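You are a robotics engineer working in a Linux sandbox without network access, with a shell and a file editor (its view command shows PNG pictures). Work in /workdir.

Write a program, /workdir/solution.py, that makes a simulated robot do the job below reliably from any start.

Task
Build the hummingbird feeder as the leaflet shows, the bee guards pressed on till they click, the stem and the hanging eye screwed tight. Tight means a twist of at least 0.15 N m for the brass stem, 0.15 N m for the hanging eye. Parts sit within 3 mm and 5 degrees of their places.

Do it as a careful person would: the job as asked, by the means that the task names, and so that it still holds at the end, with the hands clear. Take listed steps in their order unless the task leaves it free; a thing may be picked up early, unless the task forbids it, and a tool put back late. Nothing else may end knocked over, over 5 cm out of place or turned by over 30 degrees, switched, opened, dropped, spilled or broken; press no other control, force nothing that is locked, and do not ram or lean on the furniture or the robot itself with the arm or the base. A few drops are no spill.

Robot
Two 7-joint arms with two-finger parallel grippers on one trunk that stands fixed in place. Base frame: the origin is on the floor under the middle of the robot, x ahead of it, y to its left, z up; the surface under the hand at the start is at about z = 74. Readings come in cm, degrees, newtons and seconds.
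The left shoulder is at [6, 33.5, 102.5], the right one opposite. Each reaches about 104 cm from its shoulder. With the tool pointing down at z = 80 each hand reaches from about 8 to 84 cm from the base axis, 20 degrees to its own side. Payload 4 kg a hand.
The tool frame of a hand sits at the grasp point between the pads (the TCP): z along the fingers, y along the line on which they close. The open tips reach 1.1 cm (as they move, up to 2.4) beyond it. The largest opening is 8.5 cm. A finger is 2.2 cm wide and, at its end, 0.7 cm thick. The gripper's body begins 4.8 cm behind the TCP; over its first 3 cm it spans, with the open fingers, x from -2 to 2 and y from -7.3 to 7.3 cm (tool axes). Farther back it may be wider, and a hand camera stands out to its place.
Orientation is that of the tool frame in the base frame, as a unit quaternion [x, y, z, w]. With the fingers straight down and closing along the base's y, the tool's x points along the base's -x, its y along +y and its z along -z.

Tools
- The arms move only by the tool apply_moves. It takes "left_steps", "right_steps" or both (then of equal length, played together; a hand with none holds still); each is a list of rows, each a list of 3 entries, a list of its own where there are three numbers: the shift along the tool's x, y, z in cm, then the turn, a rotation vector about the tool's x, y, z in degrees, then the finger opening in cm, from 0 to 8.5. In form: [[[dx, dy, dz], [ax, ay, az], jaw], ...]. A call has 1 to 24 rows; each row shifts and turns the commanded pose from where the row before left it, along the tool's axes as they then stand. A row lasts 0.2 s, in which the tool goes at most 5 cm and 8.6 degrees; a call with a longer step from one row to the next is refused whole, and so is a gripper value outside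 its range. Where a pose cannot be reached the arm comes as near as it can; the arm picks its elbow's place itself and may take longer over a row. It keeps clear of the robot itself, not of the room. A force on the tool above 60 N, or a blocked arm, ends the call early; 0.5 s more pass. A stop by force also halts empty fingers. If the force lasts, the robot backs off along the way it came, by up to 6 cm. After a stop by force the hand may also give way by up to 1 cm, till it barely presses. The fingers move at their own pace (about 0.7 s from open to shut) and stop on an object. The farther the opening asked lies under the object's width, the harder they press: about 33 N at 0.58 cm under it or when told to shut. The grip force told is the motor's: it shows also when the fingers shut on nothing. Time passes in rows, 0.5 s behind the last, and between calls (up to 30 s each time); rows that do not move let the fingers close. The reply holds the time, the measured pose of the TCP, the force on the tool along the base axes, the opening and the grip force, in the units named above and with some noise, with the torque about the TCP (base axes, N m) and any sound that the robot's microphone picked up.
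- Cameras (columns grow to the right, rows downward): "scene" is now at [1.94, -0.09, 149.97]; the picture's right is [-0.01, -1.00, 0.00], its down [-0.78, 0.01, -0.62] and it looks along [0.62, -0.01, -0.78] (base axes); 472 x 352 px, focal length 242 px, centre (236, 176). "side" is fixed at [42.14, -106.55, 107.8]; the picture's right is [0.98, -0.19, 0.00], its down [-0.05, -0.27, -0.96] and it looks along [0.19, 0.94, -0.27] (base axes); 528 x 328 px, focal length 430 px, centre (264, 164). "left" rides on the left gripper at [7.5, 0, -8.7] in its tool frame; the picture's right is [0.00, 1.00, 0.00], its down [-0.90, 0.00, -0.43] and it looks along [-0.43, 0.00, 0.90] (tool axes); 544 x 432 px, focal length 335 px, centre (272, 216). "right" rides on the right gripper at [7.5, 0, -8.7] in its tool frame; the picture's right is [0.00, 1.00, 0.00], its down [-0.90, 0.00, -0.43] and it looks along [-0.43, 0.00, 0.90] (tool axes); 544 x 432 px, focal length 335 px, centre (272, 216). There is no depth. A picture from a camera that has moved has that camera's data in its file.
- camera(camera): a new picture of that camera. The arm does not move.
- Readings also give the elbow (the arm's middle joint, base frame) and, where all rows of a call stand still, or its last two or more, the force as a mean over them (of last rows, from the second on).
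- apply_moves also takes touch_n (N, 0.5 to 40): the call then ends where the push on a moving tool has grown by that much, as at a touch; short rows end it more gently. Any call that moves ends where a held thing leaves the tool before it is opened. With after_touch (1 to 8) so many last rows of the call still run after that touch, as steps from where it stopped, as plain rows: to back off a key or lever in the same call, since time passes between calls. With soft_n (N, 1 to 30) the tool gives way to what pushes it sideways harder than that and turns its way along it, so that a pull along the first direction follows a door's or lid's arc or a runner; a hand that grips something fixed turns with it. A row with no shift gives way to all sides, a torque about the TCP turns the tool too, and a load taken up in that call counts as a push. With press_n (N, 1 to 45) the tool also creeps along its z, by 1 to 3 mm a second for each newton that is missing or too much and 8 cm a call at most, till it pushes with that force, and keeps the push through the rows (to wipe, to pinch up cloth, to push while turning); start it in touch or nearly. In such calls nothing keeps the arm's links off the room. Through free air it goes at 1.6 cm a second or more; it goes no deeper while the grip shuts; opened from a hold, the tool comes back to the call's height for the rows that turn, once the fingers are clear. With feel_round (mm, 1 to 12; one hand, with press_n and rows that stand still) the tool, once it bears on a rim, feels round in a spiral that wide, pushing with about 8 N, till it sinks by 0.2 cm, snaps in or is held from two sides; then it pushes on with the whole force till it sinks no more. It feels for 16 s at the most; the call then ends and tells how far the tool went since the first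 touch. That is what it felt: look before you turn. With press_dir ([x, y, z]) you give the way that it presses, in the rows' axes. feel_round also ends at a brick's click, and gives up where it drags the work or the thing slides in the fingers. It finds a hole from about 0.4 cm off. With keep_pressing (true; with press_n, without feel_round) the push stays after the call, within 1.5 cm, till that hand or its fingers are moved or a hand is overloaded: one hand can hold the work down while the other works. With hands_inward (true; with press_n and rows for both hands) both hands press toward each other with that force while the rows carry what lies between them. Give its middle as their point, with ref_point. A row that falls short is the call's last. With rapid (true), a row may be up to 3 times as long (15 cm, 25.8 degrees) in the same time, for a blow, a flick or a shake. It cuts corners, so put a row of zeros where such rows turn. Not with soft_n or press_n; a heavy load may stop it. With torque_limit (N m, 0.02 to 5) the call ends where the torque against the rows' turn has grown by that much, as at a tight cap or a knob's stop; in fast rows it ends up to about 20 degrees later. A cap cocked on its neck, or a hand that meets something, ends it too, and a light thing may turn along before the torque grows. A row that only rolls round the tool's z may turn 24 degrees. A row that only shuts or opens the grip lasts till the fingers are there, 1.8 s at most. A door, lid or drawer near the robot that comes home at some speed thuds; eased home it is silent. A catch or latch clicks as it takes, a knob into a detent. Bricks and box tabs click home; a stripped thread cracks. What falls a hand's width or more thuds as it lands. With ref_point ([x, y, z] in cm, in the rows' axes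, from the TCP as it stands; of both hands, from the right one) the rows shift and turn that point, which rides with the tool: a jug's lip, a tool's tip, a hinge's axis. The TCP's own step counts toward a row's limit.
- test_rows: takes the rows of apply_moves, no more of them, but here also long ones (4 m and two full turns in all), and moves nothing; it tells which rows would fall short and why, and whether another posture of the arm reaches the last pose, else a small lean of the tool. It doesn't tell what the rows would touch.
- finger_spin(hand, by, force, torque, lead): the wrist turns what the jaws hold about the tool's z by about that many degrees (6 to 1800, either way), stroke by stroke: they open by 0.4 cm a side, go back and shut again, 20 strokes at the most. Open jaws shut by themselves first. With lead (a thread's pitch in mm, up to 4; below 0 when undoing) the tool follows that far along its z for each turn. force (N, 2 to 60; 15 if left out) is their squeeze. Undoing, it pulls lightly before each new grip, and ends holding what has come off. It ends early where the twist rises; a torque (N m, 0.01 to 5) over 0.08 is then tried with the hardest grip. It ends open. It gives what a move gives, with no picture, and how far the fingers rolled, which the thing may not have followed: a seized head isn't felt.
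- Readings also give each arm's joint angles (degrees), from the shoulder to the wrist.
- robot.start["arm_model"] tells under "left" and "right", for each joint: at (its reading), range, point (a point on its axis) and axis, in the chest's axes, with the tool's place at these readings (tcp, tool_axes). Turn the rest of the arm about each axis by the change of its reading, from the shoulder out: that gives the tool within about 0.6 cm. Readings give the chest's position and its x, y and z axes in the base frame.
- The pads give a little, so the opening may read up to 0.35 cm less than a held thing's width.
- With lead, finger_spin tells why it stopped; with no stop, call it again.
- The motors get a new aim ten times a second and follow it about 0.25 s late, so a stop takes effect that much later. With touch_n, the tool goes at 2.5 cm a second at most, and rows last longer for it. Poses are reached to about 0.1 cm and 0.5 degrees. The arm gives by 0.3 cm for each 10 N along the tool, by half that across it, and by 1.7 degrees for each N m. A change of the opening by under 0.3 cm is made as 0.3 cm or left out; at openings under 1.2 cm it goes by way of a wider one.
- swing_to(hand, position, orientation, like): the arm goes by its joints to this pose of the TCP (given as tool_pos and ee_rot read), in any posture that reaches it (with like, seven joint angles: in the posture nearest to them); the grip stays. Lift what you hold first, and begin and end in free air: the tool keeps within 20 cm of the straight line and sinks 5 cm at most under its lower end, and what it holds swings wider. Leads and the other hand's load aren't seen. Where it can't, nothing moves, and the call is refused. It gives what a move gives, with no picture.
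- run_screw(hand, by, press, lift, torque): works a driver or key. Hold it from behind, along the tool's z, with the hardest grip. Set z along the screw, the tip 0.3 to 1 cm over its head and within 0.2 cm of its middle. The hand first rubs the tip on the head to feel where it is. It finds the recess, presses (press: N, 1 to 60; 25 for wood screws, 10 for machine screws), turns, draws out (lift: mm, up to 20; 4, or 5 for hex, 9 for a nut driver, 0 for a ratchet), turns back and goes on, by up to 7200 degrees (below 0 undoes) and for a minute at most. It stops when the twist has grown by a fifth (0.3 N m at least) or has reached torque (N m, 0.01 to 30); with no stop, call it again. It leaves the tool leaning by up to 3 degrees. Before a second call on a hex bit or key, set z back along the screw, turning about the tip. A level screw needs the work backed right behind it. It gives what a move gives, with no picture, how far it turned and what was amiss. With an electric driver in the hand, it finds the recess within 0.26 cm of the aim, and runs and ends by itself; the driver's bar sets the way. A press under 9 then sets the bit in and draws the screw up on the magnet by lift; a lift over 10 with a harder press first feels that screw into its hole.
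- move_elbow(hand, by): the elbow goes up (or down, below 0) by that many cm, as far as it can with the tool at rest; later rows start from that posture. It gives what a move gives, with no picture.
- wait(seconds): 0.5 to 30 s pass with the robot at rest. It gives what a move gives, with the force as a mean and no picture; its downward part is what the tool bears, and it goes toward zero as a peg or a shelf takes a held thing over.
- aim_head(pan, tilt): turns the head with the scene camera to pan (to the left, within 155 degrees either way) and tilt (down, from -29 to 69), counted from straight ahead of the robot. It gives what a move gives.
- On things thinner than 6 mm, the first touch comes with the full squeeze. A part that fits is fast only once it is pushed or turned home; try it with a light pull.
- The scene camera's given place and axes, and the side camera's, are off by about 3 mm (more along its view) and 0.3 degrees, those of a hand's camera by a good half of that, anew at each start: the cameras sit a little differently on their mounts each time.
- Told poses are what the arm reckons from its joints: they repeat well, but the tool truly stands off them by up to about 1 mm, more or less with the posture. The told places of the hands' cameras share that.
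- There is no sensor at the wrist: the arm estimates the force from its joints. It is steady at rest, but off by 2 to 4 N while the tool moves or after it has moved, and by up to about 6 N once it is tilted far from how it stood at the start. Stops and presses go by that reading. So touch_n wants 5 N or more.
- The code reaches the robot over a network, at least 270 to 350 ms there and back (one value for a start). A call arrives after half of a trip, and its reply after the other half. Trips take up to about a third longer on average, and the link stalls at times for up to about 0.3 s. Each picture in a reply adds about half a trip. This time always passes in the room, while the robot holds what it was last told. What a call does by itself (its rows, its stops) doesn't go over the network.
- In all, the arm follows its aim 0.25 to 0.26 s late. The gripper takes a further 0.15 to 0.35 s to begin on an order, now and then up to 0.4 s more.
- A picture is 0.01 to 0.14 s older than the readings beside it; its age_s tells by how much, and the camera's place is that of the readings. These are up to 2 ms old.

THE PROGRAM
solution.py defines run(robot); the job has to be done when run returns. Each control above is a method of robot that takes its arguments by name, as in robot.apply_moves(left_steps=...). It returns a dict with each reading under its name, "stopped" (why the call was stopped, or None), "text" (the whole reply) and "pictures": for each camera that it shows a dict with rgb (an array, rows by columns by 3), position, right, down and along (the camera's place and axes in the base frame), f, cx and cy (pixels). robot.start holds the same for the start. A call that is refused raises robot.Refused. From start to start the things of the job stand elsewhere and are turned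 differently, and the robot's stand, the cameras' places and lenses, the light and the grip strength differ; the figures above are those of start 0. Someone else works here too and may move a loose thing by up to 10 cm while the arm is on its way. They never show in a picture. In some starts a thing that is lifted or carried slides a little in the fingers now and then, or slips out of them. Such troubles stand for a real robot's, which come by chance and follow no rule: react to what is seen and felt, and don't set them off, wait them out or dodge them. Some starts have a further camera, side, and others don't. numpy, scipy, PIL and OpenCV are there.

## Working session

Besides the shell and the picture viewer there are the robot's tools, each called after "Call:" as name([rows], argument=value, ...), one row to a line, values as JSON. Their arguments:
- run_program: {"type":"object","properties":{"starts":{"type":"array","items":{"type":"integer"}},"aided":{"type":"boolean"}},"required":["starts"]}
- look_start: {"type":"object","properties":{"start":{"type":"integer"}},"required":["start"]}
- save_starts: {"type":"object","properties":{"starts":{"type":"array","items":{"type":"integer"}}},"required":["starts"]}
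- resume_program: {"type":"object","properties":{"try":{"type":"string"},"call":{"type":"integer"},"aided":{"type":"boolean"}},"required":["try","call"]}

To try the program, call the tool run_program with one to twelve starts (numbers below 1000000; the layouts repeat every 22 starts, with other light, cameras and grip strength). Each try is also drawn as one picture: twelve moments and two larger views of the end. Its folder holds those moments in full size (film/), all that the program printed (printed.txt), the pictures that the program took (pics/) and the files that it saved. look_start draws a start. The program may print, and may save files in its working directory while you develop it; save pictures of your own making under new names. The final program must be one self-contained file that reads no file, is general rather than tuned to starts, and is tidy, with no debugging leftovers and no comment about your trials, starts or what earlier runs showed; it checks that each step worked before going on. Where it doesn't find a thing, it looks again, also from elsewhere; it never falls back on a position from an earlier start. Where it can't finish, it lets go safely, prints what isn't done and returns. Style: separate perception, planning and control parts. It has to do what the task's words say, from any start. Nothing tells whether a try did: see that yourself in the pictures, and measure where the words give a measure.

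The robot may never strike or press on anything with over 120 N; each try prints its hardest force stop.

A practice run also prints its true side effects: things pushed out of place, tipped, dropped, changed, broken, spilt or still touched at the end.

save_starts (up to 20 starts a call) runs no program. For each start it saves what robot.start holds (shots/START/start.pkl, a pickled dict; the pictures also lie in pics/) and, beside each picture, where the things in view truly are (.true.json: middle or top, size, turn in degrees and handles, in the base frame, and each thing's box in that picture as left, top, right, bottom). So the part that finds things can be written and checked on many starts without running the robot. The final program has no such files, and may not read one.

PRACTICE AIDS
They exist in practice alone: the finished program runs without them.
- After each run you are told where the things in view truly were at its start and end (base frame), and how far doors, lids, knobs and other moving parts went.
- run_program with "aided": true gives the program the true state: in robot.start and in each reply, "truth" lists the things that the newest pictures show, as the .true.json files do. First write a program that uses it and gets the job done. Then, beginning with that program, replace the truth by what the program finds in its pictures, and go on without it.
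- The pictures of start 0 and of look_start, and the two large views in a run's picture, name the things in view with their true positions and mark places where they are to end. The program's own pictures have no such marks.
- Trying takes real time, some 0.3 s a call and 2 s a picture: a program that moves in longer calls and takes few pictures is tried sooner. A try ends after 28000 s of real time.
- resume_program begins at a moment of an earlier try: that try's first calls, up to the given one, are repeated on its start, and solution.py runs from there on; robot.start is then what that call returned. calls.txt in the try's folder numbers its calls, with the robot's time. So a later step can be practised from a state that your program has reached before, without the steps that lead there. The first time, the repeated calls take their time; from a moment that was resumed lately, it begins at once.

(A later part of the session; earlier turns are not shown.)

```bash
cd /workdir; sed -n 1,420p src/d_control.py
```

```text
# ======================================================================================
# Control
# ======================================================================================

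NAME = {"dish": "nectar dish", "ring": "perch ring", "cover": "cover", "stem": "brass stem",
        "flower": "flower", "guard": "bee guard", "moat": "ant moat", "eye": "hanging eye"}
SNAP_FORCES, HOLD_FORCE, GIVE = (26, 36), 20, 0.06
RING_SAG = 2.5
TIGHT = {"stem": 0.2, "eye": 0.3}
MOST_FAILURES = 12


class Trouble(Exception):
    """A step went wrong; it may be tried again."""


class Obstructed(Trouble):
    """A step went wrong that may succeed with the feeder standing elsewhere."""


MISHAPS = (Trouble, ValueError, IndexError, cv2.error)  # a poor picture can make a fit break down


class Link:
    """The robot, its latest readings, and whether it has heard a click."""

    def __init__(self, robot):
        self.robot = robot
        self.readings = dict(robot.start)
        self.clicked = False

    def call(self, name, **arguments):
        try:
            reply = getattr(self.robot, name)(**arguments)
        except self.robot.Refused as refusal:
            raise Trouble(f"the robot refused: {refusal}") from refusal
        self.readings.update(reply)
        self.clicked |= bool(re.search("heard:.*(snap|click)", reply["text"]))
        return reply


@dataclass
class Load:
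    """A part in a hand: its pose in the tool frame, how it is to rest when it is put down, and how far it may sag."""
    kind: str
    pose: np.ndarray
    attitude: np.ndarray
    width: float
    release: float
    sag: float
    view: View = None


class Arm:
    """One arm with its gripper and its camera."""

    def __init__(self, link, hand):
        self.link, self.hand = link, hand
        chest = shift(link.readings["chest position"])
        chest[:3, :3] = np.transpose(link.readings["chest axes"])
        self.chain = Chain(link.readings["arm_model"][hand], chest)
        self.home = shift([48, 46 * SIDE[hand], TABLE + 24]) @ tool_pose(90 * SIDE[hand])
        self.mount = inverse(self.pose) @ camera_pose(link.readings["pictures"][hand])
        self.aim, self.jaw = self.pose, OPEN
        self.load = None
        self.table = None
        self.mount_error = np.zeros(3)

    def reading(self, name):
        return np.array(self.link.readings[f"{self.hand}_{name}"], float)

    @property
    def pose(self):
        pose = shift(self.reading("tool_pos"))
        pose[:3, :3] = Rotation.from_quat(self.reading("ee_rot")).as_matrix()
        return pose

    @property
    def joints(self):
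        return self.reading("joint angles")

    @property
    def width(self):
        return float(self.reading("width"))

    @property
    def held(self):
        return Part(self.load.kind, self.pose @ self.load.pose)

    @property
    def boxes(self):
        """The room that the gripper and its load take up."""
        boxes = gripper_boxes(max(self.width, self.jaw))
        if self.load:
            points = carry(self.load.pose, CLOUD[self.load.kind])
            boxes.append(np.c_[points.min(axis=0), points.max(axis=0) + self.load.sag * Z])
        return boxes

    def picture(self):
        """A new picture; its camera's place also tells where the tool has come to rest."""
        picture = self.link.call("camera", camera=self.hand)["pictures"][self.hand]
        pose = camera_pose(picture) @ inverse(self.mount)
        self.link.readings[f"{self.hand}_tool_pos"] = place_of(pose)
        self.link.readings[f"{self.hand}_ee_rot"] = Rotation.from_matrix(pose[:3, :3]).as_quat()
        return picture

    def view_of(self, picture):
        return View(picture, self.pose, self.width, self.table, self.mount_error)

    def look(self):
        return self.view_of(self.picture())

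    def play(self, poses, jaws=None, **options):
        """Leads the tool through poses, one row each; gives the last reply."""
        steps = [inverse(before) @ after for before, after in zip([self.aim, *poses], poses)]
        rows = [[place_of(step).tolist(), rotation_vector(step).tolist(), jaw]
                for step, jaw in zip(steps, jaws or [self.jaw] * len(steps))]
        for first in range(0, len(rows), 24):
            reply = self.link.call("apply_moves", **{f"{self.hand}_steps": rows[first:first + 24]}, **options)
            self.aim = self.pose if reply["stopped"] else poses[min(first + 24, len(rows)) - 1]
            if self.load and self.width < 0.55 * self.load.width:
                kind, self.load = self.load.kind, None
                raise Trouble(f"the {NAME[kind]} slipped out of the fingers")
            if reply["stopped"]:
                break
        return reply

    def move(self, *corners):
        """Goes through free air by straight legs, making up for half of the error that the arm stood at."""
        self.aim = blend(self.aim[None], self.pose[None], [0.5])[0, 0]
        legs = zip([self.aim, *corners], corners)
        reply = self.play([pose for leg in legs for pose in path(*leg, 3 if self.load else 4.5, 8, eased=True)])
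        if reply["stopped"] or np.linalg.norm(place_of(self.pose) - place_of(corners[-1])) > 2.5:
            raise Trouble(f"the {self.hand} arm didn't get through: {reply['stopped']}")

    def settle(self, pose):
        """Goes to a nearby pose and takes out what is left of the error."""
        for _ in range(3):
            error = inverse(self.pose) @ pose
            if np.linalg.norm(place_of(error)) > 0.13 or np.linalg.norm(rotation_vector(error)) > 0.7:
                self.move(pose)

    def feel(self, goal, force, stride=0.25):
        """Goes toward a goal, but stops at a touch of this force."""
        length = np.linalg.norm(place_of(goal) - place_of(self.aim))
        return self.play(path(self.aim, goal, max(stride, length / 23), 4), touch_n=force)

    def feel_round(self):
        """Slides round in a small spiral under a downward push, till the load sinks onto what it rests on."""
        self.play([self.aim] * 2, press_n=10, feel_round=4, press_dir=(-self.aim[2, :3]).tolist())
        self.aim = self.pose

    def rise(self, height):
        self.move(shift(height * Z) @ self.aim)

    def grip(self, jaw):
        self.jaw = jaw
        self.play([self.aim] * 2)

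    def let_go(self):
        release, self.load = self.load.release, None
        self.grip(release)

    def twist_released(self, jaw):
        """Opens the fingers; gives the clockwise twist in N m that they bore till then."""
        self.link.call("wait", seconds=0.5)
        before = self.reading("moment")[2]
        self.grip(jaw)
        self.link.call("wait", seconds=0.5)
        return before - self.reading("moment")[2]

    def unwind(self):
        """At home, brings the joints back to their usual posture."""
        if abs(self.joints - PARK_JOINTS).max() > 25:
            self.link.call("swing_to", hand=self.hand, position=place_of(self.home).tolist(),
                           orientation=Rotation.from_matrix(self.home[:3, :3]).as_quat().tolist(),
                           like=PARK_JOINTS.tolist())
            self.aim = self.home


class Job:
    """Carries out the leaflet's steps, checks each, and tries again where one fails."""

    def __init__(self, robot):
        self.link = Link(robot)
        self.arms = {hand: Arm(self.link, hand) for hand in SIDE}
        self.arm = self.arms["left"]
        self.scene = Scene()
        self.site = BEST_SITE
        self.unfinished = None
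        self.last_grasp = np.eye(4)
        self.failures, self.pushed = 0, False

    @property
    def feeder(self):
        return self.scene.feeder

    def other(self, arm):
        return next(other for other in self.arms.values() if other is not arm)

    # ---- getting about

    def travel(self, arm, goal, jaw=None):
        """Takes a tool to a goal past everything known, with as much room as is to be had."""
        arm.jaw = arm.jaw if jaw is None else jaw
        obstacles = np.vstack([self.scene.obstacles(), gripper_points(self.other(arm))])
        for need in (1.5, 0.8, 0.3):
            corners = plan_travel(arm, goal, obstacles, need)
            if corners is not None:
                return arm.move(*corners)
            if arm.width > arm.jaw + 0.5 and not arm.load:
                arm.grip(arm.jaw)
        raise Trouble(f"no free way for the {arm.hand} arm")

    def park(self, arm):
        """Takes an arm home, out of the other one's way."""
        if gap(place_of(arm.pose), place_of(arm.home)) > 3 or arm.pose[2, 3] < arm.home[2, 3] - 3:
            try:
                self.travel(arm, arm.home)
            except Trouble:
                with suppress(Trouble):
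                    arm.move(at_height(arm.pose, max(arm.pose[2, 3], arm.home[2, 3] + 4)))
        with suppress(Trouble):
            arm.unwind()

    def use(self, hand):
        """Gives the arm that is to work next, with the other one out of its way."""
        self.arm = self.arms[hand]
        self.park(self.other(self.arm))
        return self.arm

    # ---- looking

    def sweep(self, close):
        """Leads each camera over its half of the table; gives the arm at every stop that it gets to."""
        for hand, side in SIDE.items():
            arm = self.use(hand)
            self.park(arm)
            for pose in survey_poses(side, close):
                try:
                    self.travel(arm, pose, OPEN)
                except Trouble:
                    continue
                yield arm

    def first_look(self):
        """Learns the cameras' places and colours, the table top and where the parts lie."""
        shots = [(arm, arm.picture(), arm.pose, arm.width) for arm in self.sweep(close=False)]
        for arm in self.arms.values():
            own = [shot[1:] for shot in shots if shot[0] is arm]
            arm.table = np.median([table_colour(picture) for picture, _, _ in own], axis=0)
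            arm.mount_error = np.median([mount_error(View(*shot, arm.table), shot[2])[0] for shot in own], axis=0)
            for shot in own:
                view = View(*shot, arm.table, arm.mount_error)
                self.scene.note(view)
                self.scene.chart(view)
        self.scene.finish_chart()

    def look_over(self, place, height=22, yaw=None, slant=0, arm=None):
        """A view of a place from above, by the given arm or a near one."""
        arm = arm or self.use((self.arm if SIDE[self.arm.hand] * place[1] > -12 else self.other(self.arm)).hand)
        pose = plan_look(arm, self.scene, place, height, yaw, slant)
        if pose is None:
            raise Trouble("no way to look there")
        self.travel(arm, pose, OPEN)
        return arm.look()

    def search(self, kind):
        """Looks over the table till enough parts of a kind are known; after repeated failures, over all of it."""
        for close in (True, False):
            stops, thorough = self.sweep(close), close and self.failures % 4 == 3
            while (thorough or self.scene.missing(kind)) and (arm := next(stops, None)):
                self.scene.note(arm.look())

    def find_feeder(self):
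        """Finds the feeder again; gives the view of it."""
        for height, yaw in ((26, None), (32, 90), (32, -90)):
            view = self.look_over(self.feeder.place, height, yaw)
            if self.feeder.follow(view):
                self.scene.note(view)
                return view
        raise Trouble("the feeder isn't to be seen")

    def look_round(self, height, slant):
        """Slanting views of the feeder from four sides, shifted so that they agree on its place."""
        views, places = [], []
        for yaw in (90, 180, -90, 0):
            views.append(self.look_over(self.feeder.place, height, yaw, slant))
            self.feeder.follow(views[-1])
            places.append(self.feeder.place.copy())
        middle = np.median(places, axis=0)
        self.feeder.pose = shift(middle - self.feeder.place) @ self.feeder.pose
        for view, place in zip(views, places):
            view.eye += (middle - place) * (gap(middle, place) < 0.6)
        return views

    # ---- handling loose parts

    def plan_take(self, parts):
        """One of these parts and a grasp for it, if need be from the arms' home postures."""
        for _ in range(2):
            for part in sorted(parts, key=lambda part: gap(part.middle, place_of(self.arm.pose))):
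                grasp = plan_grasp(self.arms.values(), part, self.scene)
                if grasp:
                    self.last_grasp = grasp.pose
                    return part, grasp
            self.park(self.arm)
        self.rescue(parts[0])
        raise Trouble(f"no way to take the {NAME[parts[0].kind]}")

    def sight(self, arm, part):
        """The part as seen from close by, in place of what was known of it."""
        if part in self.scene.loose:
            self.scene.loose.remove(part)
        for height in (None, 13, 24):
            view = self.look_over(part.middle, height + RADIUS[part.kind], arm=arm) if height else arm.look()
            seen = [found for found in self.scene.note(view)
                    if found.kind == part.kind and gap(found.middle, part.middle) < 12]
            if seen:
                return min(seen, key=lambda found: gap(found.middle, part.middle))
        raise Trouble(f"the {NAME[part.kind]} isn't where it was")

    def take(self, parts):
        """Grips one of these parts; gives the arm, and what the grasp is good for."""
        for _ in range(4):
            expected, grasp = self.plan_take(parts)
            arm = self.use(grasp.hand)
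            self.travel(arm, lookout(expected, grasp.pose), grasp.handle.opening)
            parts = [self.sight(arm, expected)]
            grasp = plan_grasp([arm], parts[0], self.scene)
            if grasp and gap(parts[0].middle, expected.middle) < 2.5:
                self.pinch(arm, parts[0], grasp)
                return arm, grasp.purpose
        raise Trouble(f"the {NAME[parts[0].kind]} can't be got at")

    def pinch(self, arm, part, grasp):
        """Lowers the open fingers round a part, shuts them, and checks by width and by sight what they hold."""
        handle, rescuing, self.last_grasp = grasp.handle, grasp.purpose == "rescue", grasp.pose
        depth = part.points[:, 2].max() - TABLE - lowest(grasp.pose, finger_boxes(handle.opening))
        above = shift(max(2.5, depth + 1) * Z) @ grasp.pose
        self.travel(arm, above, handle.opening)
        arm.settle(above)
        if arm.feel(grasp.pose, 9, 0.5)["stopped"] and (raised := arm.pose[2, 3] - grasp.pose[2, 3]) > 0.4:
            if part.kind != "cover" or raised > 1.6:
                raise Trouble(f"the fingers met something over the {NAME[part.kind]}")
            # The cover rests on something, so it has to be laid flat before it is fitted.
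            part, grasp.purpose, rescuing = Part(part.kind, shift(raised * Z) @ part.pose), "rescue", True
        arm.grip(SHUT)
        self.scene.remove(part)
        if abs(arm.width - handle.width) > 0.2 + (0.22 if rescuing else 0.12) * handle.width:
            arm.grip(handle.opening)
            raise Trouble(f"the fingers missed the {NAME[part.kind]}")
        pose = centred(part, grasp, arm.pose)
        view = arm.look()
        measured = None if rescuing else measure_held(view, Part(part.kind, pose))
        release = handle.opening + 1.8 * (grasp.purpose == "raise" and part.kind == "eye")
        arm.load = Load(part.kind, inverse(arm.pose) @ (pose if measured is None else measured),
                        next_attitude(part, grasp), arm.width, release, RING_SAG * (part.kind == "ring"))
        arm.load.view = view.behind(arm.held)

    def put_down(self, arm, place=None):
        """Rests the held part on the table, at the given place or a free one within easy reach."""
        pose = plan_put_down(arm, self.scene, self.site if self.feeder is None else self.feeder.place, place)
        if pose is None:
            raise Trouble(f"no place to put the {NAME[arm.load.kind]}")
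        self.travel(arm, shift(1.5 * Z) @ pose)
        arm.feel(shift(-0.25 * Z) @ pose, 7, 0.15)
        part = arm.held
        self.scene.loose.append(part)
        arm.let_go()
        arm.rise(max(3, part.points[:, 2].max() - lowest(arm.pose, arm.boxes) - TABLE + 1.5))
        return part

    def rescue(self, part):
        """Frees a part that is hemmed in: the feeder is pushed away from it, or it is picked out and put down."""
        ringed = self.feeder and self.feeder.count("ring")
        beside = ringed and self.feeder.room_to(part) < 3 and part.bottom < TABLE + 1.5
        grasp = plan_grasp(self.arms.values(), part, self.scene, hemmed_in=True)
        if part.kind == "flower" and part.bottom > TABLE + 3 and (not grasp or grasp.cost > 5):
            self.make_room(part)
        if part.kind == "guard" and part.bottom > TABLE + 3 and (not grasp or grasp.cost > 18 + self.failures):
            self.draw_out(part)
        if beside and (not grasp or part.bottom < TABLE + 0.7 and not self.pushed):
            self.push_feeder(part)
            self.scene.note(self.look_over(part.middle))
        elif grasp:
            arm = self.use(grasp.hand)
            self.pinch(arm, part, grasp)
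            self.put_down(arm)
        else:
            raise Obstructed(f"the {NAME[part.kind]} can't be got at")

    def make_room(self, stray):
        """Where a fitted flower hems in a stray one, lifts it off again and starts anew."""
        if plan := plan_clearing(self.arms.values(), self.scene, stray):
            flower, port, grasp = plan
            arm = self.use(grasp.hand)
            self.pinch(arm, flower, grasp)
            self.feeder.drop("flower", port)
            self.put_down(arm)
            raise Trouble("a flower had to come off again")

    def draw_out(self, stray):
        """Slides a guard that is hemmed in on the cover out to the rim, under the shut fingertips, and starts anew."""
        if gap(stray.middle, self.feeder.place) < 5 and (plan := plan_drag(self.arms.values(), self.scene, stray)):
            hand, (above, start, *stops) = plan
            arm = self.use(hand)
            self.travel(arm, above, SHUT)
            arm.settle(above)
            arm.feel(shift(-0.5 * Z) @ start, 6)
            height = arm.pose[2, 3] - 0.2
            for pose in (start, *stops):
                arm.feel(at_height(pose, height), 20)
            arm.rise(4)
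            raise Trouble("a bee guard had to be drawn out")

    def push_feeder(self, away_from=None):
        """Slides the feeder to a better site, with the open fingers against its perch."""
```

```bash
cd /workdir; sed -n 420,770p src/d_control.py
```

```text
        """Slides the feeder to a better site, with the open fingers against its perch."""
        self.pushed = True
        plan = plan_push(self.arms.values(), self.scene, away_from)
        if plan is None:
            raise Trouble("no way to push the feeder")
        hand, start, push = plan
        arm = self.use(hand)
        self.travel(arm, shift(4 * Z) @ start, OPEN)
        if arm.feel(start, 8)["stopped"]:
            raise Trouble("the fingers met something beside the perch")
        arm.feel(shift(push + 1.3 * unit(push)) @ start, 15)
        self.feeder.pose = shift(place_of(arm.pose) - place_of(start) - 1.3 * unit(push)) @ self.feeder.pose
        self.feeder.pose = at_height(self.feeder.pose, TABLE)
        back = shift(-unit(push)) @ arm.aim
        arm.move(back, shift(6 * Z) @ back)
        self.find_feeder()

    def retrieve(self, kind):
        """Looks for a lost part on and beside the feeder: on its seat it is entered, from elsewhere it is rescued."""
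        views = self.look_round(19, 15)
        for port in self.feeder.free_ports(kind):
            self.feeder.add(kind, port=port)
            if sum(self.feeder.shows(view, kind, port) for view in views) >= 3:
                self.unfinished = kind, port
                return
            self.feeder.drop(kind, port)
        stray = find_stray(self.scene, views, kind)
        if not stray and kind == "moat":
            stray = find_stray(self.scene, views + self.look_round(11, 45), kind)
        if stray:
            self.rescue(stray)

    def fetch(self, kind):
        """Gets a part into a hand so that it can be fitted, after standing it up or bringing it nearer."""
        self.search(kind)
        parts = self.scene.likeliest(kind)
        if not parts:
            raise Obstructed(f"no {NAME[kind]} is to be seen")
        for _ in range(6):
            arm, purpose = self.take(parts)
            if purpose == "fit" and (kind == "dish" or plan_seating(arm, self.scene)):
                return arm
            parts = [self.put_down(arm)]
        raise Obstructed(f"no fit grip on the {NAME[kind]}")

    # ---- fitting

    def place_dish(self):
        """Clears a site between the arms and stands the dish on it."""
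        self.search("dish")
        for dish in self.scene.known("dish")[:1]:
            self.site, in_the_way = plan_site(self.scene, dish)
            for part in in_the_way:
                self.put_down(self.take([part])[0])
            if gap(self.site, dish.middle) > 1:
                self.put_down(self.fetch("dish"), self.site)
        self.scene.note(self.look_over(self.site))
        for dish in self.scene.known("dish"):
            if gap(self.site, dish.middle) < 2:
                self.scene.remove(dish)
                self.scene.feeder = Feeder(dish.middle)
                return
        raise Trouble("the dish isn't on its site")

    def line_up(self, arm):
        """Brings the held part near its seat and sights both; gives the seated tool pose and the port."""
        load = arm.load
        for _ in range(3):
            plan = plan_seating(arm, self.scene)
            if plan is None:
                break
            seated, port = plan
            self.travel(arm, plan_hover(arm, self.scene, seated, self.feeder.marks(port)))
            view = arm.look()
            if has_slid(view, arm.held) or abs(arm.width - load.width) > 0.28:
                load.sag = RADIUS[load.kind] * (1 if load.kind == "ring" else 0.4)
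                raise Trouble(f"the {NAME[load.kind]} has slid in the fingers")
            view = view.behind(arm.held)
            if not self.feeder.follow(view):
                raise Trouble("the feeder isn't where it was")
            target = self.feeder.place if port is None else self.feeder.port_place(view, port)
            miss = (target - place_of(seated @ load.pose)) * [1, 1, 0]
            if np.linalg.norm(miss) < 1:
                return shift(miss) @ seated, port
        raise Obstructed(f"the {NAME[load.kind]} can't be brought over its place")

    def insert(self, arm, seated):
        """Lowers the held part till it rests; where it catches on the way in, it is felt into place."""
        kind = arm.load.kind
        rest = shift(SHORT_OF_SEAT.get(kind, 0) * Z) @ seated
        entry = shift((ENTRY[kind] - SEAT[kind] + 0.6) * Z) @ seated
        arm.move(at_height(entry, max(arm.pose[2, 3], entry[2, 3])), entry)
        for _ in range(2):
            arm.settle(entry)
            arm.feel(shift(-(0.5 if kind in THREAD_TRAVEL else 0.25) * Z) @ rest, 11, 0.15)
            if arm.pose[2, 3] > rest[2, 3] + 0.15:
                arm.feel_round()
            if arm.pose[2, 3] < rest[2, 3] + 0.22:
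                return
            arm.move(at_height(arm.aim, entry[2, 3]))
        raise Trouble(f"the {NAME[kind]} doesn't go on")

    def put_on(self, kind):
        """Fetches a part and sets it on its seat; a threaded one is given its first half turn."""
        arm = self.fetch(kind)
        seated, port = self.line_up(arm)
        self.insert(arm, seated)
        self.feeder.add(kind, arm.held.pose, port)
        self.unfinished = kind, port
        if kind in THREAD_TRAVEL:
            arm.load = None
            self.stroke(arm, arm.aim, TURNING_GRIP[kind][1])
        else:
            arm.let_go()
            arm.rise(7)
            self.confirm(kind, port)

    def confirm(self, kind, port):
        """Checks in a picture, and if need be in more, that a part is on its seat."""
        for yaw in (0, 90, -90) if kind in BIG else (None, 90, -90):
            view = self.arm.look() if yaw is None else self.look_over(self.feeder.place, 22, yaw or None)
            if self.feeder.shows(view, kind, port):
                return
        self.feeder.drop(kind, port)
        self.unfinished = None
        raise Trouble(f"the {NAME[kind]} isn't seen on its place")

    def press_home(self, port):
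        """Presses a guard down with the shut fingertips, harder each time, till it has clicked."""
        arm = self.arm
        pose = plan_press(arm, self.scene, port)
        if pose is None:
            raise Obstructed("no way to press the bee guard")
        self.travel(arm, shift(1.2 * Z) @ pose, SHUT)
        arm.settle(shift(1.2 * Z) @ pose)
        for force in SNAP_FORCES:
            arm.feel(shift(-(force * GIVE + 0.6) * Z) @ pose, force, 0.11)
            if self.link.clicked:
                break
        home = self.link.clicked or abs(arm.pose[2, 3] - pose[2, 3]) < 0.1
        self.link.clicked = False
        arm.rise(4)
        if not home:
            raise Trouble("the bee guard didn't click")

    def install(self, kind, number):
        """Puts parts of a kind on and makes them fast, up to a number; after trouble it goes on from where they are."""
        while self.unfinished or self.feeder.count(kind) < number:
            if self.unfinished:
                self.confirm(*self.unfinished)
            elif self.scene.missing(kind) or self.failures > 1:
                self.retrieve(kind)
            if not self.unfinished:
                self.put_on(kind)
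            if kind == "guard":
                self.press_home(self.unfinished[1])
            elif kind in THREAD_TRAVEL:
                self.screw_down(kind)
                {"stem": self.tighten_stem, "eye": self.tighten_eye}[kind]()
            self.unfinished = None

    # ---- screwing

    def stroke(self, arm, start, opening):
        """Grips at a pose, gives half a turn under a light push, lets go and turns back."""
        arm.jaw = opening
        turns = [turn(Z, angle, place_of(start)) @ start for angle in np.linspace(0, -180, 22)]
        closing = [start] * 2 if arm.width > opening - 0.5 else []
        poses = closing + [shift(-0.4 * Z * bool(closing)) @ pose for pose in turns] + [turns[-1]] + turns[::-1]
        jaws = ([opening, SHUT] if closing else []) + [SHUT] * (len(turns) + 1) + [opening] * len(turns)
        if arm.play(poses, jaws)["stopped"]:
            raise Trouble("a turn was stopped")

    def turning_pose(self, kind):
        """The pose on the feeder's axis in which the working hand, turned as it is, grips the part on top."""
        return upright(self.feeder.place, TABLE + TURNING_GRIP[kind][0]) @ tool_pose(split(self.arm.aim[None])[1][0])

    def reach_over(self, kind):
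        """Brings the open fingers round the stem's collar or the eye's ring, unless they are there."""
        arm = self.arm
        if np.linalg.norm(place_of(arm.pose) - place_of(self.turning_pose(kind))) > 2.5:
            view = self.find_feeder()
            if kind == "eye":
                self.feeder.find_eye(view)
            arm = self.arm
            pose = plan_turning_grip(arm, self.feeder, kind)
            if pose is None:
                raise Obstructed(f"no way to turn the {NAME[kind]}")
            self.travel(arm, shift(5 * Z) @ pose, TURNING_GRIP[kind][1])
            if arm.feel(pose, 9)["stopped"]:
                raise Trouble(f"the fingers met the {NAME[kind]}")
        return arm

    def sight_feeder(self, arm):
        view = arm.look()
        if not self.feeder.follow(view):
            raise Trouble("the feeder isn't to be seen")
        return view

    def screw_down(self, kind):
        """Turns a part down its thread till the whole feeder has twice turned along with it."""
        arm = self.reach_over(kind)
        dragged = 0
        for _ in range(14):
            spin = azimuth(self.feeder.pose[:3, 0])
            self.sight_feeder(arm)
            dragged += abs(wrap(azimuth(self.feeder.pose[:3, 0]) - spin, 72)) > 10
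            if dragged == 2:
                return
            self.stroke(arm, self.turning_pose(kind), TURNING_GRIP[kind][1])

    def hold_down(self, arm):
        """Has the other hand press the cover down with its shut fingertips, while this one looks on."""
        holder = self.other(arm)
        if not self.feeder.find_ports(self.sight_feeder(arm)):
            raise Trouble("the cover's ports aren't to be seen")
        pose = plan_hold(holder, arm, self.scene)
        if pose is None:
            raise Obstructed("no way to hold the feeder")
        self.travel(holder, pose @ shift(-12 * Z), SHUT)
        holder.settle(shift(2.5 * Z) @ pose)
        holder.feel(shift(-0.6 * Z) @ pose, 6)
        if abs(holder.pose[2, 3] - pose[2, 3]) > 0.5:
            raise Trouble("the holding fingers didn't meet the cover")
        holder.feel(shift(-HOLD_FORCE * GIVE * Z) @ holder.aim, 1.5 * HOLD_FORCE)
        self.feeder.follow(arm.look())

    def wrench(self, arm, kind, swing, opening):
        """Grips, swings about the feeder's axis and lets go; tells whether the twist was enough."""
        arm.grip(SHUT)
        arm.play(self.arc(arm, swing, 2.7), torque_limit=0.6)
        twist = arm.twist_released(opening)
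        print(f"The {NAME[kind]} took a twist of {twist:.2f} N m.")
        return twist >= TIGHT[kind]

    def arc(self, arm, swing, step):
        count = int(np.ceil(abs(swing) / step))
        return [turn(Z, -swing * (row + 1) / count, self.feeder.place) @ arm.aim for row in range(count)]

    def back_off(self, arm, height):
        arm.rise(height)
        holder = self.other(arm)
        holder.rise(3)
        holder.move(holder.aim @ shift(-10 * Z))

    def tighten_stem(self):
        """Tightens the stem by its nut; the fingers slip over its corners, so swings of different length are tried."""
        arm = self.arm
        arm.move(at_height(arm.aim, TABLE + 21))
        self.hold_down(arm)
        swings = (42, 51, 60, 33, 46, 55)
        start = plan_nut_grip(arm, self.other(arm), self.scene, max(swings))
        if start is None:
            raise Obstructed("no way to grip the stem's nut")
        self.travel(arm, shift(12 * Z) @ start, NUT_OPENING)
        arm.settle(shift(3 * Z) @ start)
        arm.feel(start, 10)
        verdicts = []
        for swing in swings:
            verdicts.append(self.wrench(arm, "stem", swing, NUT_OPENING))
            if len(verdicts) > 1 and any(verdicts):
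                return self.back_off(arm, 12)
            arm.play(self.arc(arm, wrap(azimuth(arm.aim[:3, 1]) - azimuth(start[:3, 1])), 7))
        raise Trouble("the brass stem isn't tight")

    def tighten_eye(self):
        """Turns the eye on by short swings, with the feeder held, till it bears enough twist."""
        arm = self.reach_over("eye")
        self.hold_down(arm)
        for swing in (28, 17, 17, 17, 17, 17):
            arm.settle(self.turning_pose("eye"))
            if self.wrench(arm, "eye", swing, TURNING_GRIP["eye"][1]):
                return self.back_off(arm, 5)
        raise Trouble("the hanging eye isn't tight")

    # ---- the whole

    def free_hand(self, arm):
        """Puts down what a hand holds, or else opens it a little and draws it up."""
        if arm.load:
            self.put_down(arm)
        elif arm.pose[2, 3] < TABLE + 22:
            arm.grip(max(arm.jaw, min(arm.width + 1.5, OPEN)))
            with suppress(Trouble):
                arm.move(plan_rise(arm, 8))

    def withdraw(self):
        """Takes both hands home, empty; a part for which no place is found is lowered where it is."""
        for arm in (self.arm, self.other(self.arm)):
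            with suppress(Trouble):
                self.free_hand(arm)
            with suppress(Trouble):
                if arm.load:
                    arm.feel(shift((TABLE - arm.held.bottom) * Z) @ arm.aim, 7)
                    arm.let_go()
                    arm.rise(10)
                self.park(arm)

    def recover(self, trouble):
        """Empties the hands, draws them clear, looks at what may have changed, and moves the feeder if need be."""
        self.scene.failed_grasps.append(self.last_grasp)
        for arm in (self.arm, self.other(self.arm)):
            self.free_hand(arm)
        place = place_of(self.arm.pose)
        if self.failures > 1:
            self.park(self.arm)
        self.scene.note(self.look_over(place))
        if self.feeder:
            self.find_feeder()
            if isinstance(trouble, Obstructed) and self.feeder.count("ring"):
                self.push_feeder()

    def attempt(self, step, *arguments):
        """Does a step, with a recovery after each failure, till it has worked or has failed too often."""
        last, self.failures, self.pushed, self.scene.failed_grasps = None, 0, False, []
        while self.failures < MOST_FAILURES:
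            try:
                if last:
                    self.recover(last)
                return step(*arguments)
            except MISHAPS as trouble:
                print(f"Trouble: {trouble}.")
                last = trouble
                self.failures += 1
        raise last

    def steps(self):
        """The leaflet's steps in their order: what each achieves, its method and that method's arguments."""
        yield "the nectar dish set in place", self.place_dish, ()
        for kind in ("ring", "cover", "stem", "flower", "guard", "moat", "eye"):
            way = "screwed tight" if kind in THREAD_TRAVEL else "pressed on" if kind == "guard" else "put on"
            for number in range(1, COUNT[kind] + 1):
                name = f"{NAME[kind]} {number}" if kind in ON_PORT else f"the {NAME[kind]}"
                yield f"{name} {way}", self.install, (kind, number)

    def build(self):
        """Does all steps, or as many as can be done, and ends with both hands empty and clear."""
        left = list(self.steps())
        try:
            self.first_look()
            while left:
                self.attempt(left[0][1], *left[0][2])
                left.pop(0)
            print("The feeder is built.")
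        except MISHAPS:
            print("Not done: " + ", ".join(step[0] for step in left) + ".")
        self.withdraw()


def run(robot):
    Job(robot).build()
```

```bash
cd /workdir; sed -n 1,330p src/c_planning.py
```

```text
# ======================================================================================
# Planning
# ======================================================================================

SIDE = {"left": 1, "right": -1}
PARK_JOINTS = np.array([-47.6, 28.1, -45.7, 91.6, 21.1, 69.3, 87.7])
JOINT_MARGIN = 12
BEST_SITE = np.array([50.0, 0.0, TABLE])


@dataclass(frozen=True)
class Handle:
    """How a part is taken: where along its axis, the opening, its width there, and how low the tips go."""
    along: float
    opening: float
    width: float
    floor: float = 0.2


STANDING_HANDLE = {
    "dish": Handle(2.4, 3.4, 1.6, 1.6), "ring": Handle(PERCH_HEIGHT, 2.0, 0.72, 0.55),
    "cover": Handle(1.7, 4.2, 2.5, 1.1), "stem": Handle(7.0, 2.6, 0.5, 6.15),
    "flower": Handle(0.7, 4.8, 3.0, 0.25), "guard": Handle(0.9, 3.2, 1.6, 0.4),
    "moat": Handle(1.8, 6.4, 4.8, 1.0), "eye": Handle(3.35, 3.0, 0.45, 1.95)}
LYING_HANDLE = {
    "stem": Handle(3.1, 2.8, 0.8), "eye": Handle(0.45, 3.7, 2.2), "guard": Handle(0.8, 3.0, 1.6, 0.15),
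    "moat": Handle(1.4, 6.4, 4.8), "flower": Handle(0.5, 4.8, 3.0, 0.05)}
END_TO_END = {"flower": Handle(0.6, 2.8, 1.2, 1.4), "guard": Handle(0.8, 3.1, 1.57, 0.2)}
TURNING_GRIP = {"stem": (12.8, 3.2), "eye": (18.4, 4.5)}
NUT_OPENING = 3.8


@dataclass
class Grasp:
    """A way to take a part, and what it is good for: to fit it, to tip it toward its foot, or just to move it."""
    hand: str
    pose: np.ndarray
    handle: Handle
    purpose: str
    cost: float


def tool_pose(yaw, lean=0, roll=0):
    """Fingers down, the camera behind them as seen along yaw; a lean swings the tips that way."""
    return turn(Z, yaw) @ turn(Y, -lean) @ turn(X, roll) @ turn(Y, 180)


def split(poses):
    """Each tool pose's lean from straight down, as a rotation vector, and its yaw."""
    axis = np.cross(-Z, poses[:, :3, 2])
    size = np.linalg.norm(axis, axis=1, keepdims=True)
    lean = axis / np.maximum(size, 1e-9) * np.arctan2(size, -poses[:, 2, 2:3])
    ahead = Rotation.from_rotvec(-lean).apply(-poses[:, :3, 0])
    return lean, np.degrees(np.arctan2(ahead[:, 1], ahead[:, 0]))


def blend(starts, goals, shares, long_way=False):
    """Poses on the way from starts to goals, indexed by share and then by pair."""
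    (lean0, yaw0), (lean1, yaw1) = split(starts), split(goals)
    swing = wrap(yaw1 - yaw0)
    swing = swing - np.where(long_way, np.copysign(360, swing), 0)
    shares = np.asarray(shares)[:, None, None]
    leans = Rotation.from_rotvec((lean0 + shares * (lean1 - lean0)).reshape(-1, 3))
    yaws = Rotation.from_rotvec(np.radians(yaw0[:, None] + shares * swing[:, None]).reshape(-1, 1) * Z)
    poses = np.tile(np.eye(4), (len(shares), len(starts), 1, 1))
    poses[..., :3, :3] = ((leans * yaws).as_matrix() * [-1, 1, -1]).reshape(len(shares), -1, 3, 3)
    poses[..., :3, 3] = starts[:, :3, 3] + shares * (goals[:, :3, 3] - starts[:, :3, 3])
    return poses


def path(start, goal, stride, angle, eased=False):
    """Poses from a start (left out) to a goal, no farther apart than a stride and an angle."""
    rough = blend(start[None], goal[None], np.linspace(0, 1, 13))[:, 0]
    turned = 12 * max(np.linalg.norm(rotation_vector(inverse(a) @ b)) for a, b in zip(rough, rough[1:]))
    need = max(np.linalg.norm(place_of(goal) - place_of(start)) / stride, turned / angle)
    count = max(1, int(np.ceil(need)))
    speeds = np.r_[0.25, 0.6, np.ones(count - 1), 0.6, 0.25] if eased and need > 1 else np.ones(count)
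    return blend(start[None], goal[None], np.cumsum(speeds) / speeds.sum())[:, 0]


class Chain:
    """The joints of one arm; foretells the postures that it takes as its tool is led along."""

    def __init__(self, model, chest):
        self.rest, self.limits = np.array(model["at"]), np.array(model["range"])
        self.points = carry(chest, model["point"])
        self.axes = np.array([unit(chest[:3, :3] @ axis) for axis in model["axis"]])
        tool = shift(model["tcp"])
        tool[:3, :3] = Rotation.from_matrix(np.transpose(model["tool_axes"])).as_matrix()
        self.tool = chest @ tool
        self.shoulder = self.points[1]

    def forward(self, joints):
        """Tool poses and Jacobians (metres and radians) for a batch of postures."""
        frames = np.tile(np.eye(4), (len(joints), 1, 1))
        axes, points = [], []
        for axis, point, angles in zip(self.axes, self.points, np.radians(joints - self.rest).T):
            axes.append(frames[:, :3, :3] @ axis)
            points.append(frames[:, :3, :3] @ point + frames[:, :3, 3])
            step = np.tile(np.eye(4), (len(joints), 1, 1))
            step[:, :3, :3] = Rotation.from_rotvec(angles[:, None] * axis).as_matrix()
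            step[:, :3, 3] = point - step[:, :3, :3] @ point
            frames = frames @ step
        frames = frames @ self.tool
        levers = (frames[:, :3, 3] - np.array(points)) / 100
        return frames, np.concatenate([np.cross(axes, levers), axes], axis=2).transpose(1, 2, 0)

    def room(self, joints):
        """For a batch of postures, the least angle left to the end of a joint or to a straight wrist."""
        return np.c_[joints - self.limits[:, 0], self.limits[:, 1] - joints, abs(joints[:, 5])].min(axis=1)

    def follow(self, joints, route):
        """Leads postures along their routes; gives the last postures and the least room left to a joint's end."""
        margin, bend = np.full(len(joints), 90.0), np.sign(joints[:, 5])
        grace = np.maximum(5 - self.room(joints), 0)
        for goals in (*route, route[-1], route[-1]):
            poses, jacobians = self.forward(joints)
            twist = Rotation.from_matrix(goals[:, :3, :3] @ poses[:, :3, :3].transpose(0, 2, 1)).as_rotvec()
            error = np.c_[(goals[:, :3, 3] - poses[:, :3, 3]) / 100, twist]
            square = jacobians @ jacobians.transpose(0, 2, 1) + 1e-5 * np.eye(6)
            step = (jacobians.transpose(0, 2, 1) @ np.linalg.solve(square, error[..., None]))[..., 0]
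            joints = joints + np.degrees(step).clip(-45, 45)
            margin = np.minimum.reduce([margin, self.room(joints), bend * joints[:, 5]])
        return joints, np.where(np.linalg.norm(error, axis=1) < 0.004, margin + grace, -90)

    def reach(self, joints, starts, goals, either_way=True):
        """Like follow, from starts to goals; where the last joint runs out, the tool may yaw the other way round."""
        count = len(goals)
        joints, starts = np.broadcast_to(joints, (count, 7)), np.array(np.broadcast_to(starts, (count, 4, 4)))
        ends, margin = self.follow(joints, blend(starts, goals, np.arange(1, 13) / 12))
        again = np.flatnonzero((margin < 2) & (abs(ends[:, 6]) > 170) & either_way)
        if len(again):
            other, room = self.follow(joints[again], blend(starts[again], goals[again], np.arange(1, 21) / 20, True))
            better = room > margin[again]
            again = again[better]
            ends[again], margin[again] = other[better], room[better]
        return ends, margin


def strain(arm, *stages):
    """The cost of leading an arm through stages of poses, one pose each for every candidate.

    The first stage is reached either way round, the later ones the short way.  The cost is infinite
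    where a joint would come too near its end.
    """
    joints, starts, cost = arm.joints, arm.pose, 0
    for number, goals in enumerate(map(np.array, stages)):
        ends, margin = arm.chain.reach(joints, starts, goals, number == 0)
        room = arm.chain.room(ends)
        cost = cost + np.where((margin < 3) | (room < JOINT_MARGIN), np.inf,
                               abs(ends - joints).sum(axis=1) / 100 + np.maximum(28 - room, 0) / 10)
        joints, starts = ends, goals
    return cost


def clearance(pose, boxes, points):
    """The least distance from these boxes, given in the tool frame, to the points."""
    local = carry(inverse(pose), points[gap(points, place_of(pose)) < 32])
    boxes = np.array(boxes)
    local = local[np.all((local > boxes[..., 0].min(axis=0) - 3) & (local < boxes[..., 1].max(axis=0) + 3), axis=1)]
    outside = np.maximum(np.maximum(boxes[..., 0] - local[:, None], local[:, None] - boxes[..., 1]), 0)
    return np.sqrt((outside ** 2).sum(axis=2).min(initial=9))


def lowest(pose, boxes):
    """How high above the table the lowest corner of these boxes is."""
    return pose[2, 3] + (np.array(boxes) * pose[2, :3, None]).min(axis=2).sum(axis=1).min() - TABLE


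def gripper_points(arm):
    return carry(arm.pose, cloud([box(*b) for b in gripper_boxes(arm.width)], 1.5))


def cheapest(costs, extra):
    """The index with the least sum of its cost and a costly, non-negative extra; None if all are infinite."""
    best, least = None, np.inf
    for index in np.argsort(costs):
        if costs[index] >= least:
            break
        total = costs[index] + extra(index)
        if total < least:
            best, least = index, total
    return best, least


def crowding(distance, need=0.5):
    return np.inf if distance < need else 2 * max(0, need + 0.8 - distance)


def grip_pose(orientation, point, handle, centred=False):
    """The tool pose that has a point between the pads, with the fingertips as low as the handle allows."""
    toward_low_corner = 0 if centred else np.clip(-orientation[2, 0], -0.6, 0.6)
    pose = shift(point) @ orientation @ shift(-toward_low_corner * X)
    spare = min(lowest(pose, finger_boxes(width)[:2]) for width in (handle.width, handle.opening)) - handle.floor
    depth = max(spare / pose[2, 2], finger_end(handle.width) - 1.6)
    return pose @ shift(-depth * Z) if depth < finger_end(handle.width) - 0.15 else None


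@cache
def closing_boxes(handle):
    """The room that the pads sweep as they shut on a handle, then that of the open gripper."""
    inner, outer, end = handle.width / 2 - 0.15, handle.opening / 2, finger_end(handle.width)
    swept = [((-1.1, 1.1), across, (end - 3.75, end)) for across in ((inner, outer), (-outer, -inner))]
    return np.array(swept + gripper_boxes(handle.opening))


def handle_of(part):
    return (STANDING_HANDLE if part.standing else LYING_HANDLE)[part.kind]


def raising_grip(part, yaw=None):
    """The leaning grip with which a lying part can be tipped onto its foot, or an inverted one onto its side."""
    handle = handle_of(part)
    orientation = tool_pose(azimuth(-part.pose[:3, 2]) if yaw is None else yaw, 40 if part.kind == "stem" else 45)
    return grip_pose(orientation, carry(part.pose, handle.along * Z), handle,
                     centred=part.kind != "guard" and not part.inverted)


def ways_to_take(part):
    """All (pose, handle, purpose, cost) by which a part might be taken."""
    kind, handle, ways = part.kind, handle_of(part), []
    point = carry(part.pose, handle.along * Z)
    if kind == "ring":
        for angle in np.add.outer(np.arange(5) * 72, (24, 36, 48)).ravel():
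            out = part.pose[:3, :3] @ ((PERCH_RADIUS + 0.05) * heading(angle))
            ways += [(grip_pose(tool_pose(azimuth(out) + side), point + out, handle), "fit", 0) for side in (90, -90)]
    elif part.standing:
        yaws = azimuth(part.pose[:3, 1]) + np.array([0, 180]) if kind == "eye" else np.arange(0, 360, 15)
        for yaw, lean in itertools.product(yaws, (0, 8, -8, 15, -15, 24, -24, 32, -32, 40, -40)):
            direct = abs(lean) <= (0 if kind in THREAD_TRAVEL else 24 if kind in BIG else 15)
            ways.append((grip_pose(tool_pose(yaw, lean), point, handle), "fit" if direct else "bring",
                         abs(lean) / 5 + 12 * (not direct)))
    elif part.inverted:
        ways += [(raising_grip(part, yaw), "raise", 0) for yaw in range(0, 360, 15)]
        ways += [(grip_pose(tool_pose(yaw, lean), point, handle), "bring", 12 + abs(lean) / 5)
                 for yaw in range(0, 360, 15) for lean in (0, 15, -15, 30, -30)]
    else:
        foot = azimuth(-part.pose[:3, 2])
        ways.append((raising_grip(part), "raise", 0))
        for flip, skew, lean, roll in itertools.product((0, 180), (0, 15, -15, 30, -30),
                                                        (0, 15, -15, 28, -28, 40, -40), (0, 12, -12)):
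            ways.append((grip_pose(tool_pose(foot + flip + skew, lean, roll), point, handle), "bring",
                         12 + abs(lean) / 10 + abs(skew) / 6 + abs(roll) / 3))
    return [(pose, handle, purpose, cost) for pose, purpose, cost in ways if pose is not None]


def ways_to_rescue(part):
    """Ways to pick up a part that may lean among others: also less open, less deep or off its middle."""
    level = part.levelled()
    ways = [(pose, handle, cost % 12) for pose, handle, purpose, cost in ways_to_take(level) if purpose != "raise"]
    if level.lying and (handle := END_TO_END.get(part.kind)):
        for side, skew, lean, roll in itertools.product((90, -90), (0, 15, -15), (0, 12, -12, 24, -24, 40, -40),
                                                        (0, 12, -12)):
            orientation = tool_pose(azimuth(level.pose[:3, 2]) + side + skew, lean, roll)
            pose = grip_pose(orientation, level.middle + 0.6 * Z * (part.kind == "flower"), handle)
            ways += [(pose, handle, 4 + abs(lean) / 10 + abs(skew) / 6 + abs(roll) / 3)] * (pose is not None)
    tip, variants = part.pose @ inverse(level.pose), []
    for pose, handle, cost in (way for way in ways if (tip @ way[0])[2, 2] < -0.7):
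        depth = max(0.8, carry(level.pose, handle.along * Z)[2] - TABLE - lowest(pose, finger_boxes(handle.width)[:2]))
        for narrower, higher, aside in itertools.product((0, 0.9), (0, 0.45, 0.8), (0, 0.4, -0.4, 0.8, -0.8)):
            variant = tip @ shift(higher * depth * Z) @ pose @ shift(aside * X)
            if lowest(variant, finger_boxes(handle.width)[:2]) > part.bottom - TABLE + 0.1:
                variants.append((variant, replace(handle, opening=handle.opening - narrower), "rescue",
                                 cost + 3 * narrower + 10 * higher ** 2 + 3 * abs(aside)))
    return variants


def lookout(part, pose):
    """Where the tool waits, turned as for the grasp, to have a last look at a part.

    A flower on its edge is seen from straight above, since its faces take on the table's colour.
    """
    if part.kind == "flower" and part.lying:
        return shift(part.middle + 19 * Z) @ tool_pose(split(pose[None])[1][0], -10) @ shift(-CAMERA)
    aside = (part.middle - place_of(pose)) * [0.7, 0.7, 0] * (part.kind == "ring")
    return shift(aside + (6 if part.kind in BIG else 1.5) * Z) @ pose @ shift(-6 * Z)


def centred(part, grasp, tool):
    """The pose of a part once the fingers, shutting at this tool pose, have drawn it to their middle."""
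    across = tool[:3, 1]
    return shift(across * (across @ (place_of(tool) - place_of(grasp.pose))) * [1, 1, 0]) @ part.pose


def next_attitude(part, grasp):
    """How a part is to rest when it is put down from a grasp."""
    if grasp.purpose != "raise":
        return part.levelled().pose
    return turn(grasp.pose[:3, 1], 90) @ part.pose if part.inverted else np.eye(4)


def survey_poses(side, close):
    """Poses from which one camera sees all of its half of the table."""
    height, rows, columns = ((24, ((40, 0), (57, 0), (74, 18)), (54, 36, 16, -2)) if close
                             else (32, ((48, 0), (65, 14)), (48, 28, 6)))
    return [shift([x, side * y, TABLE + height]) @ turn(Y, -lean) @ tool_pose(90 * side)
            for number, (x, lean) in enumerate(rows) for y in columns[::-1 if number % 2 else 1]]


def plan_look(arm, scene, place, height, yaw, slant):
    """A pose from which the camera sees a place from above with about this lean, at the given yaw or an easy one."""
    poses, costs = [], []
    for angle, lean in itertools.product(range(0, 360, 30), (0, 15, -15, 30, 45)):
        back = np.tan(np.radians(15 + lean)) * (height + 8) * heading(angle)
        eye = np.array([*place[:2], TABLE + height - CAMERA[2]]) - back
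        poses.append(shift(eye) @ tool_pose(angle, lean) @ shift(-CAMERA))
        costs.append(abs(lean - slant) / 5 + (0 if yaw is None else abs(wrap(angle - yaw)) / 20))
    obstacles = scene.obstacles()
    index, _ = cheapest(costs + strain(arm, poses),
                        lambda i: 20 * max(0, 1.5 - clearance(poses[i], gripper_boxes(OPEN), obstacles)))
    return None if index is None else poses[index]


def nearly_same(pose, other):
    return gap(place_of(pose), place_of(other)) < 2.5 and np.sum(pose[:3, :3] * other[:3, :3]) > 2.8


def plan_grasp(arms, part, scene, hemmed_in=False, obstacles=None):
    """The best way for any of these arms to take a part; None if there is none."""
    ways = ways_to_rescue(part) if hemmed_in else ways_to_take(part)
    if obstacles is None:
        obstacles = scene.obstacles(but=[old for old in scene.loose if gap(old.middle, part.middle) < 1.5])
    obstacles = obstacles[obstacles[:, 2] > part.bottom + 0.1]
    near, need = obstacles[gap(obstacles, part.middle) < RADIUS[part.kind] + 4], 0.1 if hemmed_in else 0.35
    ways = [way for way in ways if clearance(way[0], closing_boxes(way[1])[:6], near) >= need]
    options = []
    for arm in arms if ways else ():
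        across = max(0, -SIDE[arm.hand] * part.middle[1])
```

```bash
cd /workdir; ls; ls tries 2>/dev/null | tail -30; cat tmp/lg.sh; cat tmp/rp.py
```

```text
feeder.py
mk.sh
pics
runs
shots
solution.py
src
start0
tmp
#!/bin/bash
# usage: lg.sh run from to : log lines of calls from..to
awk -v a=$2 -v b=$3 '/^[0-9]+ /{n=$1} n>=a&&n<=b' /workdir/runs/$1/log.txt | sed 's/stopped in row/stop row/; s/ (\(right\|left\) hand): the force on the tool changed by as mu//; s/   */ /g; s/\[ /[/g; s/fit.fetch.take/f.f.t/; s/ tilt 0//' | cut -c1-${4:-200}
"""replay helpers: scene and arm at a given call of a run"""
import sys,re; sys.path[:0]=['/workdir/tmp']
from sv import *
import feeder as F
def joints_at(run,hand,n):
    q=None
    for l in open(glob.glob(f'/workdir/runs/{run}')[0]+'/log.txt'):
        m=re.match(r'(\d+) \S* \d+s (\w) \d+ \[(.*?)\].* w (\S+) .* q \[(.*?)\]',l)
        if m and int(m[1])<=n and m[2]==hand[0]: q=np.array(m[5].split(),float); w=float(m[4]); p=np.array(m[3].split(),float)
    return q,w,p
def job_at(run,n,S=None,verbose=False):
    S=S or load(run); st=pickle.load(open('/workdir/shots/0/start.pkl','rb'))
    class R: start=st
    job=Job(R); sc=job.scene
    for s in S:
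        if s['n']>n: break
        if s['feeder']: sc.feeder=feeder_of(s)
        t=s['tag']
        if t.startswith('first_look') or t.endswith('sight.look') or 'look_over' in t and 'confirm' not in t or 'search' in t:
            v=view(s,S); seen=sc.note(v)
            if verbose: print(s['n'],t,[(p.kind,p.middle[:2].round(1).tolist(),round(tilt_of(p.pose)),round(p.quality,2)) for p in seen])
            if t.startswith('first_look'): sc.chart(v); last=s['n']
            elif not sc.room.any(): sc.finish_chart()
        if t.endswith('pinch.look'):
            c=min(sc.loose,key=lambda p:gap(p.middle,place_of(s['tool']))-10*(p.kind=='ring')*(gap(p.middle,place_of(s['tool']))<11)); sc.loose.remove(c)
    for h,a in job.arms.items():
        q,w,p=joints_at(run,h,n); T=a.chain.forward(q[None])[0][0]; T[:3,3]=p
        job.link.readings.update({h+'_joint angles':q,h+'_width':w,h+'_tool_pos':p,h+'_ee_rot':Rotation.from_matrix(T[:3,:3]).as_quat()}); a.aim=a.pose; a.jaw=w
    return job
```

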